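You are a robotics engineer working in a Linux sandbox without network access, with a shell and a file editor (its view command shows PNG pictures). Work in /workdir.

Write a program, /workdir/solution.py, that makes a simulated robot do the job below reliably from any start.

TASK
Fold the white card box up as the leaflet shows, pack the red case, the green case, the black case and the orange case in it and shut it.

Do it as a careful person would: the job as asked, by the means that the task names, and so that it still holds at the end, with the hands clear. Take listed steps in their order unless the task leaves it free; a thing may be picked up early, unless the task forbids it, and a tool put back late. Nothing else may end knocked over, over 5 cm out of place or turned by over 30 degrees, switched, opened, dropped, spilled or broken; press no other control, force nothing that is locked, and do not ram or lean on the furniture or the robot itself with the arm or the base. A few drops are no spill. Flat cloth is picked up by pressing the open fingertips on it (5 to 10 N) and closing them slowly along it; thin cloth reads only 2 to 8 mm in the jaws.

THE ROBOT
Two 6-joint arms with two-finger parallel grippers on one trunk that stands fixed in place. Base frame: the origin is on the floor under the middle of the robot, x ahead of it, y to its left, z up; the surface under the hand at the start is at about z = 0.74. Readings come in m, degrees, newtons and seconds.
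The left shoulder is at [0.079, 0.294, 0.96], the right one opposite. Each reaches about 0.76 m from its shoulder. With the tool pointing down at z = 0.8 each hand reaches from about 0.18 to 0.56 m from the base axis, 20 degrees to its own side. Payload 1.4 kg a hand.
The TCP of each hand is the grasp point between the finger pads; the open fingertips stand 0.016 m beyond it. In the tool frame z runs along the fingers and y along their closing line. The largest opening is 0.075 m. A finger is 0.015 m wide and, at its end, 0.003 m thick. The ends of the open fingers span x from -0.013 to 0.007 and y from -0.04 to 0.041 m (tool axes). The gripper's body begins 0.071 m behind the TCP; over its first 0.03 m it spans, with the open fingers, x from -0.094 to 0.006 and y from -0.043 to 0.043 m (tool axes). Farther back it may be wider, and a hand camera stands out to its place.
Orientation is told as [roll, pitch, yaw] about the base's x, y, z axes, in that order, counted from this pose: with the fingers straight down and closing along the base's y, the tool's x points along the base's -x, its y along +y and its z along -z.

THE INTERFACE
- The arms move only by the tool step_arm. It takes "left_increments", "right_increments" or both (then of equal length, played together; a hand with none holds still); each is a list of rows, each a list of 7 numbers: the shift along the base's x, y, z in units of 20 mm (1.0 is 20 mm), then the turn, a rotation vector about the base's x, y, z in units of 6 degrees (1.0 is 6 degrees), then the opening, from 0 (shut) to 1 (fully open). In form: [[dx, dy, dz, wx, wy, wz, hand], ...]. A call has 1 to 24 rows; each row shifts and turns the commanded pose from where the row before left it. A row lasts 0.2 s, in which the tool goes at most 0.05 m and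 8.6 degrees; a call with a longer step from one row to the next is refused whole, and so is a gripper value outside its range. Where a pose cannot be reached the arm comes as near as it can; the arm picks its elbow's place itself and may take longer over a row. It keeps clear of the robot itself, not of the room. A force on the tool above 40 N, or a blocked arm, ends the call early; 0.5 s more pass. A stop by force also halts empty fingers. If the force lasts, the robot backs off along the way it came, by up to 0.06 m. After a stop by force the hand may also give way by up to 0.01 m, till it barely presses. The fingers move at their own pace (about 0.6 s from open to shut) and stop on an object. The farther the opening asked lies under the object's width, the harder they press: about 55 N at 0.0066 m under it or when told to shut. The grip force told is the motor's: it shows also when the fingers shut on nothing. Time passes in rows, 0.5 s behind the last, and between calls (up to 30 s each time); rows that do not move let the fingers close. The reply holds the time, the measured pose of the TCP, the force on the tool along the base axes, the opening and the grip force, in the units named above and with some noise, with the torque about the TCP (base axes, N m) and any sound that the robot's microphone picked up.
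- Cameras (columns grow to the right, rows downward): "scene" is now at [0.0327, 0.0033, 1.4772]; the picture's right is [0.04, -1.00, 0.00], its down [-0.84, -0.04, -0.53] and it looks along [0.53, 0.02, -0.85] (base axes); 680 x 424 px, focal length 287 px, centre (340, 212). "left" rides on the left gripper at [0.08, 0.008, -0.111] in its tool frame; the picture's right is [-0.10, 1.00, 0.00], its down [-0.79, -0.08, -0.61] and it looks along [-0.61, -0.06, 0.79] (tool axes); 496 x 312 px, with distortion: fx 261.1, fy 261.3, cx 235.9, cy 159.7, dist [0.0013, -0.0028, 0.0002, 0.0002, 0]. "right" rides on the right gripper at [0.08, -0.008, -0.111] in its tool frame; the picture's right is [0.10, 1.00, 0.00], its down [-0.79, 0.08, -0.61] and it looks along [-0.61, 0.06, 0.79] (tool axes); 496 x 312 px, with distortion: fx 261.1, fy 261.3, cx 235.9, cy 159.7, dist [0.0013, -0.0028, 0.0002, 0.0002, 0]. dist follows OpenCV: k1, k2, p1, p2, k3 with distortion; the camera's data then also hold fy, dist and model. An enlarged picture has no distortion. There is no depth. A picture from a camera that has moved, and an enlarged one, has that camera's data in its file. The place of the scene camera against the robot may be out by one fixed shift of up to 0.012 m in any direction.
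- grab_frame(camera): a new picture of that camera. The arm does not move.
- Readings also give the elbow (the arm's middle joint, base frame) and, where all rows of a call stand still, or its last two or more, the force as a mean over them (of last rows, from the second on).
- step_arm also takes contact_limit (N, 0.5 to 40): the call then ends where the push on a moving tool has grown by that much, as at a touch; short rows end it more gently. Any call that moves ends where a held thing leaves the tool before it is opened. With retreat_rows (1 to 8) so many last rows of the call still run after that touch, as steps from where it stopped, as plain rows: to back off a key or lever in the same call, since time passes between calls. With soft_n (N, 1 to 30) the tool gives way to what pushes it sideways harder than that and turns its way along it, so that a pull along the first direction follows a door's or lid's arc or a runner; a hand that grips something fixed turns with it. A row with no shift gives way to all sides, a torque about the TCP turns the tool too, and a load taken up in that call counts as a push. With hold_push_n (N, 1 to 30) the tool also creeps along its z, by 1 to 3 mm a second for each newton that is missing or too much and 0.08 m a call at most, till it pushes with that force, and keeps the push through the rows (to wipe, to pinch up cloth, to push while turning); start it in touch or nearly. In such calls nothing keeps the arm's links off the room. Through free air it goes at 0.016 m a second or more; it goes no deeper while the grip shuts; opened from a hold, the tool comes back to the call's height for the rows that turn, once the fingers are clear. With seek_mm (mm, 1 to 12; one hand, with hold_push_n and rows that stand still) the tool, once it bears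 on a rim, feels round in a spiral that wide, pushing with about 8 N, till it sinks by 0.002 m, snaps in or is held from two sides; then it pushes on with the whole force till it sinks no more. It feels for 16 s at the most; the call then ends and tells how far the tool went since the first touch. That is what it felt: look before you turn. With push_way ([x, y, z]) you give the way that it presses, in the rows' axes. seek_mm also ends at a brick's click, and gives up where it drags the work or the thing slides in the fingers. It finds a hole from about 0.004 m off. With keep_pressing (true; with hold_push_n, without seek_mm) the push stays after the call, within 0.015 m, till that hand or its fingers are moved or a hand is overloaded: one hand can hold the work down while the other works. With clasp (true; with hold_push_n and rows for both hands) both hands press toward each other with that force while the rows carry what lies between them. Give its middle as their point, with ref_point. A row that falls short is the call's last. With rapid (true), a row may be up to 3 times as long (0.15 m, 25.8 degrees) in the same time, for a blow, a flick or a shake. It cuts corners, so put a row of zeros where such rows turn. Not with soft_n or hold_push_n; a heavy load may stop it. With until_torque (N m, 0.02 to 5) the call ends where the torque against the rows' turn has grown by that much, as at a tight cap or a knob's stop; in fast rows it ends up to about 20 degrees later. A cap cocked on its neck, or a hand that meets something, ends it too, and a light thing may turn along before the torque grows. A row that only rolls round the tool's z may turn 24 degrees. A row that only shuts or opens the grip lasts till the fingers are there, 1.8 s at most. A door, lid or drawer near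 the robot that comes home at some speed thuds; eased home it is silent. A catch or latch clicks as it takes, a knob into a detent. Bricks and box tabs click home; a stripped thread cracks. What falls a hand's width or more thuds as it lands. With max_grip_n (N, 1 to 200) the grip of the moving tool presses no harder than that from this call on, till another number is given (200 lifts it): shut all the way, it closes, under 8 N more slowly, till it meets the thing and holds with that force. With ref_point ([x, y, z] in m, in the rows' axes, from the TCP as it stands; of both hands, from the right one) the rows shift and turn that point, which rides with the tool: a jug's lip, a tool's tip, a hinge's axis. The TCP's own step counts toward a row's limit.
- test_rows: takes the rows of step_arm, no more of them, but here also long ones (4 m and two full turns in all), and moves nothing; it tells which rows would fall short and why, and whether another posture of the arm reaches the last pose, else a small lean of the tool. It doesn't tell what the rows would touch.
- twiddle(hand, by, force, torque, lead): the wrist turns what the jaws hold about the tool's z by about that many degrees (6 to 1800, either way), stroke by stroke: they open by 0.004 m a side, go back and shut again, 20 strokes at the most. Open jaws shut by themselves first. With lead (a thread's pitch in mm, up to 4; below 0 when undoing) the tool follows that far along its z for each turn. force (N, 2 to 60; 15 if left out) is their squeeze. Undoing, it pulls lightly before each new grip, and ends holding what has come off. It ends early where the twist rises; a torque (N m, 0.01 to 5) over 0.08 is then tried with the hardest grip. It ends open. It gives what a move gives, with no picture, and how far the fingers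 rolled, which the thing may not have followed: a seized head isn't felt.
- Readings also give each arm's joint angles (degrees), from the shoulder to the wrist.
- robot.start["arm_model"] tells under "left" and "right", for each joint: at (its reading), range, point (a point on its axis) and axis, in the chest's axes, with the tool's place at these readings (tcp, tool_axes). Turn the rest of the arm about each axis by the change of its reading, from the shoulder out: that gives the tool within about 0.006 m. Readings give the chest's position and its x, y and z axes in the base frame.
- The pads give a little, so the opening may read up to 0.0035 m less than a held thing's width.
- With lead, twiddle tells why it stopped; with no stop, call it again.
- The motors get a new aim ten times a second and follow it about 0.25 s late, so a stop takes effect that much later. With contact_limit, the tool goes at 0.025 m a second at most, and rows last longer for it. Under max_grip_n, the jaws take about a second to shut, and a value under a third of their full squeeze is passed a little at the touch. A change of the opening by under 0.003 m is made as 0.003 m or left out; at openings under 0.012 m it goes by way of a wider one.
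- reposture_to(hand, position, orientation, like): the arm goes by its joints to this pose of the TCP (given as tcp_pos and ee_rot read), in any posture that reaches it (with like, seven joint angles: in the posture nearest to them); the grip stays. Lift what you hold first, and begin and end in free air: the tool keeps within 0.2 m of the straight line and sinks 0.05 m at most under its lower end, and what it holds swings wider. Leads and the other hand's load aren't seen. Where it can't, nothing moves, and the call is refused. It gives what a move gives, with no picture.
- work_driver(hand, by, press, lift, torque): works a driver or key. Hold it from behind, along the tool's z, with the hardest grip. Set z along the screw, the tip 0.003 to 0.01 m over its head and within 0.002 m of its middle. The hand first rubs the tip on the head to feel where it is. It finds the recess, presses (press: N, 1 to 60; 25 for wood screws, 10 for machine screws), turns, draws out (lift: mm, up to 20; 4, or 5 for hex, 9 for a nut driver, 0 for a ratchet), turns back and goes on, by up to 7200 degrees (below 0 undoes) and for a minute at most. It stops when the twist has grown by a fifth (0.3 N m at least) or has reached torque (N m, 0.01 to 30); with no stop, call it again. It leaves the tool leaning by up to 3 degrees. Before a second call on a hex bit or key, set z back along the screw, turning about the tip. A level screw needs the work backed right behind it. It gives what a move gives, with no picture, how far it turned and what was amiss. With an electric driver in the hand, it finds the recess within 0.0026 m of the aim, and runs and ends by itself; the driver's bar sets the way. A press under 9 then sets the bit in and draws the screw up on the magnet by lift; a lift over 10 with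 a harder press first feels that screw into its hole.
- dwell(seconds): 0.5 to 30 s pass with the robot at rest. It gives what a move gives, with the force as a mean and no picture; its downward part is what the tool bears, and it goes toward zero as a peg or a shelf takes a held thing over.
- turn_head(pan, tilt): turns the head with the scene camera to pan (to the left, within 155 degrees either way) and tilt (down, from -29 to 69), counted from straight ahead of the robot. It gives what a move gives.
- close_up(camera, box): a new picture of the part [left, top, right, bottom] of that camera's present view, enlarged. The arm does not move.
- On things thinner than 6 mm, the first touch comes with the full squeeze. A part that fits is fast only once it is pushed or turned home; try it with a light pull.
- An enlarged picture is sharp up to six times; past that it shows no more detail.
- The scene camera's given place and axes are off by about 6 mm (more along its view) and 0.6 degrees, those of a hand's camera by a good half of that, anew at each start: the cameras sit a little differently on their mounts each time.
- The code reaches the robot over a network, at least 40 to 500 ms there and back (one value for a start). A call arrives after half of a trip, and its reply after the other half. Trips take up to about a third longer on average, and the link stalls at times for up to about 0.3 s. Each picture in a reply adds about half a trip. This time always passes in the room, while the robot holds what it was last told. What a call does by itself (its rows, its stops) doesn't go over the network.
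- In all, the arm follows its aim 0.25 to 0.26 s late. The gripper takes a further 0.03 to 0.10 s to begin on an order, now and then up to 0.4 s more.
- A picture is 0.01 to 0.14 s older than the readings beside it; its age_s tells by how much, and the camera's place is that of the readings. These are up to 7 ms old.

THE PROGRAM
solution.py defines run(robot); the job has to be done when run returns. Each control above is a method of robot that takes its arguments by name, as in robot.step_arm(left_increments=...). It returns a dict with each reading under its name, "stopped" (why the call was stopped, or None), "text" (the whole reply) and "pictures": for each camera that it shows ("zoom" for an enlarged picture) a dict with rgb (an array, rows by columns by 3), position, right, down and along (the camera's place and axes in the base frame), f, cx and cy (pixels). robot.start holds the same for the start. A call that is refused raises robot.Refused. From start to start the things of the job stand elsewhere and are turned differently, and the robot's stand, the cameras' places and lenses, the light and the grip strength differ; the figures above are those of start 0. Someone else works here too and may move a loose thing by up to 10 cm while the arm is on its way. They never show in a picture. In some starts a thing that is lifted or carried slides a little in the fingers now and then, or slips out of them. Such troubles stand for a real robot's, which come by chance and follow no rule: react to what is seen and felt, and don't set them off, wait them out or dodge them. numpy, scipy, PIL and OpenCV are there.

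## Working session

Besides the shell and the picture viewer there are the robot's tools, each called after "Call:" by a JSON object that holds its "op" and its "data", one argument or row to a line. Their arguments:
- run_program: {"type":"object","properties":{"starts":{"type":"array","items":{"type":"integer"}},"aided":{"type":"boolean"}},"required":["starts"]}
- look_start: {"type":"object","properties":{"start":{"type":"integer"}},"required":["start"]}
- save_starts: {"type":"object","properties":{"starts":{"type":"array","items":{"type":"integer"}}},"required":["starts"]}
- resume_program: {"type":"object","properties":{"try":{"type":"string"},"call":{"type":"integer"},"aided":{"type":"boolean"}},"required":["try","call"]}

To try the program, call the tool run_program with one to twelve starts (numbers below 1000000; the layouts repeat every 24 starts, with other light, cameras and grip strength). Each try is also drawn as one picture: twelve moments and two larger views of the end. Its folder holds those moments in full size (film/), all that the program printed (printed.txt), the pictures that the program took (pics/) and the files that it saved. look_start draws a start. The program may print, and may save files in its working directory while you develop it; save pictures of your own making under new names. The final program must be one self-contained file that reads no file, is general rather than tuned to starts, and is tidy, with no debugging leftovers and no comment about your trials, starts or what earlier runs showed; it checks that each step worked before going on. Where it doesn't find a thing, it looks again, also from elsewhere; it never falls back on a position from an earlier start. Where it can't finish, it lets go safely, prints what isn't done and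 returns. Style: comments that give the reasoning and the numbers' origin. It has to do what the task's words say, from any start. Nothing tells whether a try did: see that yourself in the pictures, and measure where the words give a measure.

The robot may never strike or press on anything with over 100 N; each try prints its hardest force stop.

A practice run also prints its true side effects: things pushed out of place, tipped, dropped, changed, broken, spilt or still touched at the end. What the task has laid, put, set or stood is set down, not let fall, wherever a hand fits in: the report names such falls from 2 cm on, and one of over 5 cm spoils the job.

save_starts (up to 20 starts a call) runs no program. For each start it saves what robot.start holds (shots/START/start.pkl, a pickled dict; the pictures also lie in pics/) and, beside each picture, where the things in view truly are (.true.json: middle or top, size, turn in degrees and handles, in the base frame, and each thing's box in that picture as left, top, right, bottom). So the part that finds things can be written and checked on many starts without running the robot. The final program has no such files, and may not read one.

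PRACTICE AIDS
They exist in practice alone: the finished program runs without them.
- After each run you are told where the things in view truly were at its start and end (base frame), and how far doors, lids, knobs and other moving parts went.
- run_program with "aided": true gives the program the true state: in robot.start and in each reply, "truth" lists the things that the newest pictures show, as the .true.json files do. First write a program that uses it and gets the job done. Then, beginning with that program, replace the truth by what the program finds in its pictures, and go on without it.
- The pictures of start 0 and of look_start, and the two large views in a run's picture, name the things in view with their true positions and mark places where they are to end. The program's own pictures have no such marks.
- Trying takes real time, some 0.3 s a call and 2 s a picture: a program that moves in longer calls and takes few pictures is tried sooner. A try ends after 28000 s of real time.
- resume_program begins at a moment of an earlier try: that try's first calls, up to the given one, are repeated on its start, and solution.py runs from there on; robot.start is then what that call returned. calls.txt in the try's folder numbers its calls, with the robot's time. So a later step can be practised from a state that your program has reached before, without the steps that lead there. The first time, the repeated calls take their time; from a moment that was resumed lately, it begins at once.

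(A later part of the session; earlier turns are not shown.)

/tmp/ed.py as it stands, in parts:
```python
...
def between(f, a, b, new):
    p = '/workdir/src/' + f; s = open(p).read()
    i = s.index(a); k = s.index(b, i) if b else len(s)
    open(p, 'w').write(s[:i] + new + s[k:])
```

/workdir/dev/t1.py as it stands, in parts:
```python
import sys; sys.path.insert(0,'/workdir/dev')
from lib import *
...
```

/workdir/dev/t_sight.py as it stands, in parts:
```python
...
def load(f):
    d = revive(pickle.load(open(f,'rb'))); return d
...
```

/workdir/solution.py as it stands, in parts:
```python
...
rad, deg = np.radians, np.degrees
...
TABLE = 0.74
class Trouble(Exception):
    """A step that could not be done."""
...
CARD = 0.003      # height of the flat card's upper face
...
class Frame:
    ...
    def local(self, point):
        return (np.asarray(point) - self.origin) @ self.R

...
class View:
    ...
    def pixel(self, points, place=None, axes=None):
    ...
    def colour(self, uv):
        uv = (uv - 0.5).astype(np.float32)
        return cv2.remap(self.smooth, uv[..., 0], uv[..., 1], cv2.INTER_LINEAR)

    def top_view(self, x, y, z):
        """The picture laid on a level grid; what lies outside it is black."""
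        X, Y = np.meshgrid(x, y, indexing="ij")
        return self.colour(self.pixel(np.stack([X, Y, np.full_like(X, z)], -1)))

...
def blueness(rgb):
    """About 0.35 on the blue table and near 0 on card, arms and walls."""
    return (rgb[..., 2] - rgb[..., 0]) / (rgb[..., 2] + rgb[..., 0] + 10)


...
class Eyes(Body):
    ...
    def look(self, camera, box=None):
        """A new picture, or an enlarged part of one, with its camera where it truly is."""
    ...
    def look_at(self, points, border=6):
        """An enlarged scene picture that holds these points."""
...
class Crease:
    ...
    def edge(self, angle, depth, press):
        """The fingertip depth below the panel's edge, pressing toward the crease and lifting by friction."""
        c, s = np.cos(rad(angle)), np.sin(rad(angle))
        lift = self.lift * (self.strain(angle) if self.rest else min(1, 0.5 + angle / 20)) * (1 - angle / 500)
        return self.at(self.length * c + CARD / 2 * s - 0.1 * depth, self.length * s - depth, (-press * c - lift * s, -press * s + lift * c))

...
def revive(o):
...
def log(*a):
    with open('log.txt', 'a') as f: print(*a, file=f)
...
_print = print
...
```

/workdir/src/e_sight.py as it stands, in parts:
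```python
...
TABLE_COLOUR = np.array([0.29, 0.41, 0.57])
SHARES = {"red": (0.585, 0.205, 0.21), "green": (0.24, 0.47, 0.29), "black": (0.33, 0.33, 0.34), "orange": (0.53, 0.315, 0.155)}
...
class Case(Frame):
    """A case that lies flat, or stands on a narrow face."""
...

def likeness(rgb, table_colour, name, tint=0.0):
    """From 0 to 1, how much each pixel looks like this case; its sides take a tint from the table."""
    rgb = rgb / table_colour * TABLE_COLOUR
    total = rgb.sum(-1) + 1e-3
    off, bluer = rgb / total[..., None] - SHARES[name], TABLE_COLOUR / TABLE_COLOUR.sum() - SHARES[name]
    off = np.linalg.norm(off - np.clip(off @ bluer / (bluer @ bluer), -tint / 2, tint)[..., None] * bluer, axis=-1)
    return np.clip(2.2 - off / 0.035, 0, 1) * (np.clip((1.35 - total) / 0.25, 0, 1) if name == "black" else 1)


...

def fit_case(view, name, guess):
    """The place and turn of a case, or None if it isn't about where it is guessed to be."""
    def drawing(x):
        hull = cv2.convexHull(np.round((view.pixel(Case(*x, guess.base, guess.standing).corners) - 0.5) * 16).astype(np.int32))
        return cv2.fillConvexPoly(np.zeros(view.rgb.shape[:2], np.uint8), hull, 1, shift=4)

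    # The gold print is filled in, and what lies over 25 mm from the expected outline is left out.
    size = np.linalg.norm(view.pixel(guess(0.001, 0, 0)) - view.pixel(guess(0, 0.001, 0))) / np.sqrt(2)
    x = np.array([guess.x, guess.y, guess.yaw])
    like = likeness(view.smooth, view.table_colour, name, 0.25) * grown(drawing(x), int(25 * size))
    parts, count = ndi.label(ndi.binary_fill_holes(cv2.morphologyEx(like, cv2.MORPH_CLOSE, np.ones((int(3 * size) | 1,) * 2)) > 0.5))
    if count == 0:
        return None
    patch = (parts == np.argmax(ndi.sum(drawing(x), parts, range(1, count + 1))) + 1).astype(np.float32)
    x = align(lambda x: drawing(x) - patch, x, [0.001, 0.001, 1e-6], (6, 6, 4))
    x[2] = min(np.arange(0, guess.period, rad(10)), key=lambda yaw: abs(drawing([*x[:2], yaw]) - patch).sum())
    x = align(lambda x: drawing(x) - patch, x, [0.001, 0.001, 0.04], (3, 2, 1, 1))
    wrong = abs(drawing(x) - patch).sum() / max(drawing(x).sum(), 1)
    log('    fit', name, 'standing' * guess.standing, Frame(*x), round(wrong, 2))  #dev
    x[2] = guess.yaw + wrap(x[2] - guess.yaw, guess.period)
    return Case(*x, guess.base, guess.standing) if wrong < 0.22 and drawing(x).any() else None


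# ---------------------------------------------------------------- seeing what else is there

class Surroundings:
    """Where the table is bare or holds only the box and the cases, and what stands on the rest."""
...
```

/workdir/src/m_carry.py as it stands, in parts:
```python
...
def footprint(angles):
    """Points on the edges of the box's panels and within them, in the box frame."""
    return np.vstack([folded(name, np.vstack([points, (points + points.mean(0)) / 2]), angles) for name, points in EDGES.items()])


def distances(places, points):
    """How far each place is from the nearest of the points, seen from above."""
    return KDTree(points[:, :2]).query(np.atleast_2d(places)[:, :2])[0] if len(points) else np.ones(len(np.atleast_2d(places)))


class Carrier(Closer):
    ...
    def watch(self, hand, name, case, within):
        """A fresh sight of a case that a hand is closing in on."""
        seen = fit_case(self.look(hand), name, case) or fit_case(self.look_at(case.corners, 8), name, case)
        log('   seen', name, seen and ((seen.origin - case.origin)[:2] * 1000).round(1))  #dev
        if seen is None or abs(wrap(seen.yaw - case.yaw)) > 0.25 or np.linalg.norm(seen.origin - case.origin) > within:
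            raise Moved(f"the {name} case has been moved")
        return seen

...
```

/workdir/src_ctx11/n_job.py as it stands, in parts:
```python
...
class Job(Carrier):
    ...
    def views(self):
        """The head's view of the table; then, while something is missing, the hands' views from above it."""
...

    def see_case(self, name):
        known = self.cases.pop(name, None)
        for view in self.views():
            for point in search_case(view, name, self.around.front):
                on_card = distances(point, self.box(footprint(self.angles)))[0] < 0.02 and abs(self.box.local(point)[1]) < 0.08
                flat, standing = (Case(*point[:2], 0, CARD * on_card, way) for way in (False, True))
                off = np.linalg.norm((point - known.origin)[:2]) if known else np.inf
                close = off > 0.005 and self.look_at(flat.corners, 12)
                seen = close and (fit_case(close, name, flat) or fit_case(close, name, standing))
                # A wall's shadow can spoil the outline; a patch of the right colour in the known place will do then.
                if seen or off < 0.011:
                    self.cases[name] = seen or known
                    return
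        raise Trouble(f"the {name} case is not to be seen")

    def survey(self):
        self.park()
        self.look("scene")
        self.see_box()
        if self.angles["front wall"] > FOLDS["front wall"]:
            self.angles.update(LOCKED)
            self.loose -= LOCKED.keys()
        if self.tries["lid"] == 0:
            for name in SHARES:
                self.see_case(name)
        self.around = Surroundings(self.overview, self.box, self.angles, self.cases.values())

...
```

```bash
cd /workdir && python3 - <<'E'
import sys; sys.path.insert(0,'/workdir/dev'); from ed import *
between('e_sight.py','def likeness(','def fit_case(','''def likeness(rgb, table_colour, name, tint=0.0, dark=1.22):
    """From 0 to 1, how much each pixel looks like this case; its sides take a tint from the table.

    The black case shares its hue with the card, so its channels must also add up to less than dark.
    """
    rgb = rgb / table_colour * TABLE_COLOUR
    total = rgb.sum(-1) + 1e-3
    off, bluer = rgb / total[..., None] - SHARES[name], TABLE_COLOUR / TABLE_COLOUR.sum() - SHARES[name]
    off = np.linalg.norm(off - np.clip(off @ bluer / (bluer @ bluer), -tint / 2, tint)[..., None] * bluer, axis=-1)
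    return np.clip(2.2 - off / 0.035, 0, 1) * (np.clip(5.5 - 5 * total / dark, 0, 1) if name == "black" else 1)


def search_case(view, name, front):
    """The middles of the likeliest patches of this colour and of a case's size, beyond the table's front edge."""
    cell, found = 0.002, []
    x, y = np.arange(front - 0.005, 0.9, cell), np.arange(-0.54, 0.54, cell)
    like = likeness(view.top_view(x, y, TABLE + 0.012), view.table_colour, name)
    radius = np.hypot(*np.mgrid[-18:19, -18:19]) * cell
    disc, ring = radius < 0.018, (radius > 0.03) & (radius < 0.036)
    match = cv2.filter2D(like.astype(np.float32), -1, disc / disc.sum() - 1.2 * ring / ring.sum(), borderType=cv2.BORDER_CONSTANT)
    for _ in range(5):
        _, score, _, (j, i) = cv2.minMaxLoc(match)
        if score > 0.3:
            found.append((x[i], y[j], TABLE))
        cv2.circle(match, (j, i), 16, 0, -1)
    return np.reshape(found, (-1, 3))


''')
sub('e_sight.py','''    # The gold print is filled in, and what lies over 25 mm from the expected outline is left out.
''','''    # The gold print is filled in, and what lies over 25 mm from the expected outline is left out.
    # In the box the black case's channels add up to 0.65, those of the darkest card to 0.85.
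''')
sub('e_sight.py','likeness(view.smooth, view.table_colour, name, 0.25)','likeness(view.smooth, view.table_colour, name, 0.25, 0.79 if guess.base else 1.22)')
sub('e_sight.py','''

# ---------------------------------------------------------------- seeing what else''','''

def see_again(view, name, case):
    """A case near its known place. Where a shadow or a finger spoils its outline, the right colour all over its top will do."""
    top = np.array(list(product(np.linspace(0.13, 0.87, 7), repeat=2))) @ (case.corners[[1, 3]] - case.corners[0]) + case.corners[0]
    share = likeness(view.colour(view.pixel(top)[None]), view.table_colour, name, 0.25).mean()
    log('    share', round(share, 2))  #dev
    return fit_case(view, name, case) or (case if share > 0.65 else None)


# ---------------------------------------------------------------- seeing what else''')
sub('m_carry.py','seen = fit_case(self.look(hand), name, case) or fit_case(self.look_at(case.corners, 8), name, case)','seen = see_again(self.look(hand), name, case) or fit_case(self.look_at(case.corners, 8), name, case)')
between('n_job.py','    def see_case(','    def survey(','''    def case_at(self, name, point):
        """A close look at a patch of the case's colour."""
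        on_card = distances(point, self.box(footprint(self.angles)))[0] < 0.02 and abs(self.box.local(point)[1]) < 0.08
        flat, standing = (Case(*point[:2], 0, CARD * on_card, way) for way in (False, True))
        view = self.look_at(flat.corners, 12)
        return fit_case(view, name, flat) or fit_case(view, name, standing)

    def see_case(self, name):
        known = self.cases.pop(name, None)
        for view in self.views():
            seen, points = known, search_case(view, name, self.around.front)
            if known and distances(known.origin, points)[0] > 0.005:
                seen = see_again(self.look_at(known.corners, 12), name, known)
            for point in points:
                seen = seen or self.case_at(name, point)
            if seen:
                self.cases[name] = seen
                return
        raise Trouble(f"the {name} case is not to be seen")

''')
E
./mk.sh x0
cat > dev/t_black2.py <<'E'
import sys,glob,pickle; sys.path.insert(0,'/workdir')
import solution as S, numpy as np, cv2
from solution import *
L=[]
S.log=lambda *a:L.append(a)
for f in sorted(glob.glob('/workdir/runs/09[0-9]_*/s*.pkl')):
    try: d=revive(pickle.load(open(f,"rb")))
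    except Exception: continue
    v=d['view']; box=d['box']; out=[]
    tab=v.smooth[(blueness(v.smooth)>0.2)&(v.smooth[...,2]>v.smooth[...,1])]; v.table_colour=np.median(tab,0)
    for n in SHARES:
        t=[o for o in d['truth'] or [] if o['name']==n+' case']
        if not t: continue
        c=np.array(t[0]['centre'])
        if not (abs(box.local(c)[0])<.06 and abs(box.local(c)[1])<.08): continue
        g=Case(c[0]+.003,c[1]-.003,rad(t[0]['yaw']),CARD); L.clear()
        r=see_again(v,n,g)
        out.append(f"{n[:3]} sh {L[0][1]:.2f} w {L[-1][-1]:.2f} {r and ((r.origin-c)[:2]*1000).round()}")
    if out: S._print(f[14:-4],' | '.join(out))
E
python3 dev/t_black2.py
```

```text
091_start11/s22 red sh 0.94 w 0.09 [ 0. -1.]
091_start11/s23 red sh 0.94 w 0.09 [ 0. -1.] | gre sh 0.85 w 0.10 [ 1. -1.]
091_start11/s24 red sh 0.94 w 0.08 [ 0. -1.] | gre sh 0.85 w 0.10 [ 1. -1.] | bla sh 0.74 w 0.07 [ 1. -0.]
091_start11/s25 red sh 0.94 w 0.09 [ 1. -1.] | gre sh 0.86 w 0.10 [ 1. -1.] | bla sh 0.74 w 0.05 [ 2. -0.] | ora sh 1.00 w 0.04 [ 0. -0.]
091_start11/s26 red sh 0.00 w 0.00 None | gre sh 0.00 w 0.00 None | bla sh 0.00 w 1.14 None | ora sh 0.00 w 0.00 None
093_start1/s20 red sh 0.97 w 0.10 [1. 1.]
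093_start1/s21 red sh 0.97 w 0.09 [1. 1.] | gre sh 0.90 w 0.10 [0. 1.]
093_start1/s22 red sh 0.97 w 0.07 [1. 1.] | gre sh 0.90 w 0.09 [0. 1.] | bla sh 0.91 w 0.06 [-0.  1.]
093_start1/s23 red sh 0.97 w 0.07 [1. 0.] | gre sh 0.89 w 0.10 [1. 1.] | bla sh 0.92 w 0.06 [0. 1.] | ora sh 1.00 w 0.05 [0. 1.]
093_start1/s24 red sh 0.95 w 0.08 [1. 1.] | gre sh 0.86 w 0.16 [0. 1.] | bla sh 0.80 w 0.08 [-0.  0.] | ora sh 1.00 w 0.06 [1. 0.]
093_start1/s25 red sh 0.95 w 0.17 [ 1. -1.] | gre sh 0.64 w 0.44 None | bla sh 0.82 w 0.08 [0. 1.] | ora sh 1.00 w 0.05 [-0.  1.]
093_start1/s26 red sh 0.87 w 0.27 [ 3. -3.] | gre sh 0.52 w 0.57 None | bla sh 0.94 w 0.09 [-0.  1.] | ora sh 1.00 w 0.06 [0. 1.]
093_start1/s27 red sh 0.82 w 0.34 [ 3. -3.] | gre sh 0.27 w 0.79 None | bla sh 0.90 w 0.11 [1. 1.] | ora sh 1.00 w 0.07 [ 1. -0.]
093_start1/s28 red sh 0.97 w 0.09 [1. 0.] | gre sh 0.90 w 0.11 [0. 0.] | bla sh 0.91 w 0.11 [1. 0.] | ora sh 1.00 w 0.07 [0. 0.]
093_start1/s29 red sh 0.96 w 0.08 [2. 0.] | gre sh 0.88 w 0.10 [0. 1.] | bla sh 0.82 w 0.08 [-0.  0.] | ora sh 1.00 w 0.07 [0. 1.]
093_start1/s30 red sh 0.97 w 0.13 [ 0. -1.] | gre sh 0.78 w 0.14 [0. 1.] | bla sh 0.84 w 0.07 [1. 1.] | ora sh 1.00 w 0.05 [0. 0.]
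093_start2/s22 red sh 0.91 w 0.10 [ 2. -0.]
093_start2/s23 red sh 0.91 w 0.10 [ 2. -0.]
093_start2/s24 red sh 0.91 w 0.10 [ 2. -0.]
093_start2/s26 red sh 0.91 w 0.10 [ 2. -0.]
093_start2/s27 red sh 0.91 w 0.10 [ 2. -0.]
093_start2/s28 red sh 0.79 w 0.16 [2. 1.] | gre sh 0.55 w 0.54 None
093_start2/s29 red sh 0.79 w 0.16 [2. 1.] | gre sh 0.55 w 0.54 None
093_start2/s30 red sh 0.79 w 0.16 [2. 1.] | gre sh 0.55 w 0.54 None
093_start2/s31 red sh 0.79 w 0.16 [2. 1.] | gre sh 0.55 w 0.54 None
093_start2/s32 red sh 0.79 w 0.16 [2. 1.] | gre sh 0.55 w 0.54 None
093_start2/s33 red sh 0.79 w 0.16 [2. 1.] | gre sh 0.55 w 0.54 None
093_start2/s34 red sh 0.78 w 0.16 [2. 1.] | gre sh 0.55 w 0.54 None
093_start2/s35 red sh 0.79 w 0.16 [2. 1.] | gre sh 0.55 w 0.54 None
093_start2/s36 red sh 0.79 w 0.16 [2. 1.] | gre sh 0.55 w 0.54 None
093_start2/s37 red sh 0.79 w 0.16 [2. 1.] | gre sh 0.55 w 0.54 None
093_start2/s38 red sh 0.79 w 0.16 [2. 1.] | gre sh 0.55 w 0.54 None
093_start2/s39 red sh 0.79 w 0.16 [2. 1.] | gre sh 0.55 w 0.54 None
093_start2/s40 red sh 0.79 w 0.16 [2. 1.] | gre sh 0.55 w 0.54 None
093_start2/s41 red sh 0.79 w 0.16 [2. 1.] | gre sh 0.55 w 0.54 None
093_start2/s42 red sh 0.79 w 0.16 [2. 1.] | gre sh 0.55 w 0.54 None
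093_start3/s20 red sh 0.94 w 0.09 [2. 1.]
093_start3/s21 red sh 0.89 w 0.09 [2. 1.] | gre sh 0.89 w 0.09 [1. 0.]
093_start3/s22 red sh 0.94 w 0.08 [2. 1.] | gre sh 0.90 w 0.10 [1. 0.] | bla sh 0.86 w 0.08 [1. 1.]
093_start3/s23 red sh 0.89 w 0.08 [2. 1.] | gre sh 0.90 w 0.11 [1. 1.] | bla sh 0.89 w 0.06 [1. 1.] | ora sh 1.00 w 0.11 [ 5. -1.]
093_start3/s24 red sh 0.92 w 0.11 [1. 1.] | gre sh 0.84 w 0.10 [1. 1.] | bla sh 0.80 w 0.09 [1. 0.] | ora sh 1.00 w 0.05 [1. 1.]
093_start3/s25 red sh 0.90 w 0.13 [2. 0.] | gre sh 0.87 w 0.14 [1. 1.] | bla sh 0.83 w 0.07 [1. 1.] | ora sh 1.00 w 0.05 [1. 1.]
093_start3/s26 red sh 0.92 w 0.17 [ 1. -1.] | gre sh 0.89 w 0.12 [1. 1.] | bla sh 0.87 w 0.08 [0. 0.] | ora sh 1.00 w 0.05 [1. 0.]
093_start3/s27 red sh 0.88 w 0.12 [2. 0.] | gre sh 0.83 w 0.13 [1. 1.] | bla sh 0.83 w 0.08 [1. 1.] | ora sh 1.00 w 0.05 [1. 1.]
093_start3/s28 red sh 0.90 w 0.22 [ 2. -0.] | gre sh 0.86 w 0.12 [1. 0.] | bla sh 0.85 w 0.08 [1. 1.] | ora sh 1.00 w 0.05 [1. 1.]
093_start3/s29 red sh 0.86 w 0.17 [ 2. -0.] | gre sh 0.90 w 0.13 [1. 1.] | bla sh 0.86 w 0.07 [1. 0.] | ora sh 1.00 w 0.05 [ 1. -0.]
093_start4/s19 red sh 1.00 w 0.08 [ 1. -1.]
093_start4/s20 red sh 1.00 w 0.09 [ 1. -1.] | gre sh 0.85 w 0.09 [ 1. -1.]
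093_start4/s21 red sh 1.00 w 0.08 [ 1. -1.] | gre sh 0.84 w 0.09 [ 1. -1.] | bla sh 0.96 w 0.07 [ 0. -0.]
093_start4/s22 red sh 1.00 w 0.08 [ 1. -1.] | gre sh 0.83 w 0.09 [ 1. -1.] | bla sh 0.96 w 0.07 [ 0. -0.] | ora sh 1.00 w 0.04 [ 0. -0.]
093_start4/s23 red sh 0.00 w 0.00 None | gre sh 0.00 w 0.00 None | ora sh 0.00 w 1.00 None
094_start3/s24 red sh 0.89 w 0.08 [2. 1.] | gre sh 0.90 w 0.11 [1. 1.] | bla sh 0.89 w 0.06 [1. 1.] | ora sh 1.00 w 0.11 [ 5. -1.]
094_start3/s25 red sh 0.00 w 0.00 None | gre sh 0.00 w 0.00 None | bla sh 0.00 w 1.14 None | ora sh 0.00 w 0.00 None
096_start2/s23 red sh 0.90 w 0.10 [ 2. -1.]
096_start2/s24 red sh 0.90 w 0.09 [ 2. -1.]
096_start2/s25 red sh 0.90 w 0.10 [ 2. -1.]
096_start2/s26 red sh 0.90 w 0.09 [ 2. -1.]
096_start2/s27 red sh 0.90 w 0.09 [ 2. -1.]
096_start2/s28 red sh 0.90 w 0.09 [ 2. -1.]
096_start2/s29 red sh 0.90 w 0.10 [ 2. -1.]
098_start2/s23 red sh 0.90 w 0.09 [ 2. -1.]
098_start2/s24 red sh 0.90 w 0.09 [ 2. -1.]
098_start2/s25 red sh 0.89 w 0.10 [ 2. -1.]
098_start2/s26 red sh 0.90 w 0.10 [ 2. -1.]
098_start2/s27 red sh 0.89 w 0.09 [ 2. -1.]
098_start2/s28 red sh 0.89 w 0.10 [ 2. -1.]
099_start2/s23 red sh 0.90 w 0.09 [ 2. -1.]
099_start2/s24 red sh 0.89 w 0.09 [ 2. -1.]
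099_start2/s25 red sh 0.89 w 0.10 [ 2. -1.]
099_start2/s26 red sh 0.90 w 0.09 [ 2. -1.]
099_start2/s27 red sh 0.90 w 0.09 [ 2. -1.] | gre sh 0.80 w 0.09 [ 2. -0.]
099_start2/s28 red sh 0.90 w 0.09 [ 2. -1.] | gre sh 0.81 w 0.09 [ 2. -0.] | bla sh 0.73 w 0.08 [ 1. -1.]
099_start2/s29 red sh 0.89 w 0.09 [ 2. -1.] | gre sh 0.80 w 0.09 [ 2. -0.] | bla sh 0.72 w 0.09 [ 1. -1.]
099_start2/s30 red sh 0.89 w 0.09 [ 2. -1.] | gre sh 0.81 w 0.09 [ 2. -0.] | bla sh 0.73 w 0.08 [ 2. -1.] | ora sh 1.00 w 0.06 [ 2. -1.]
```

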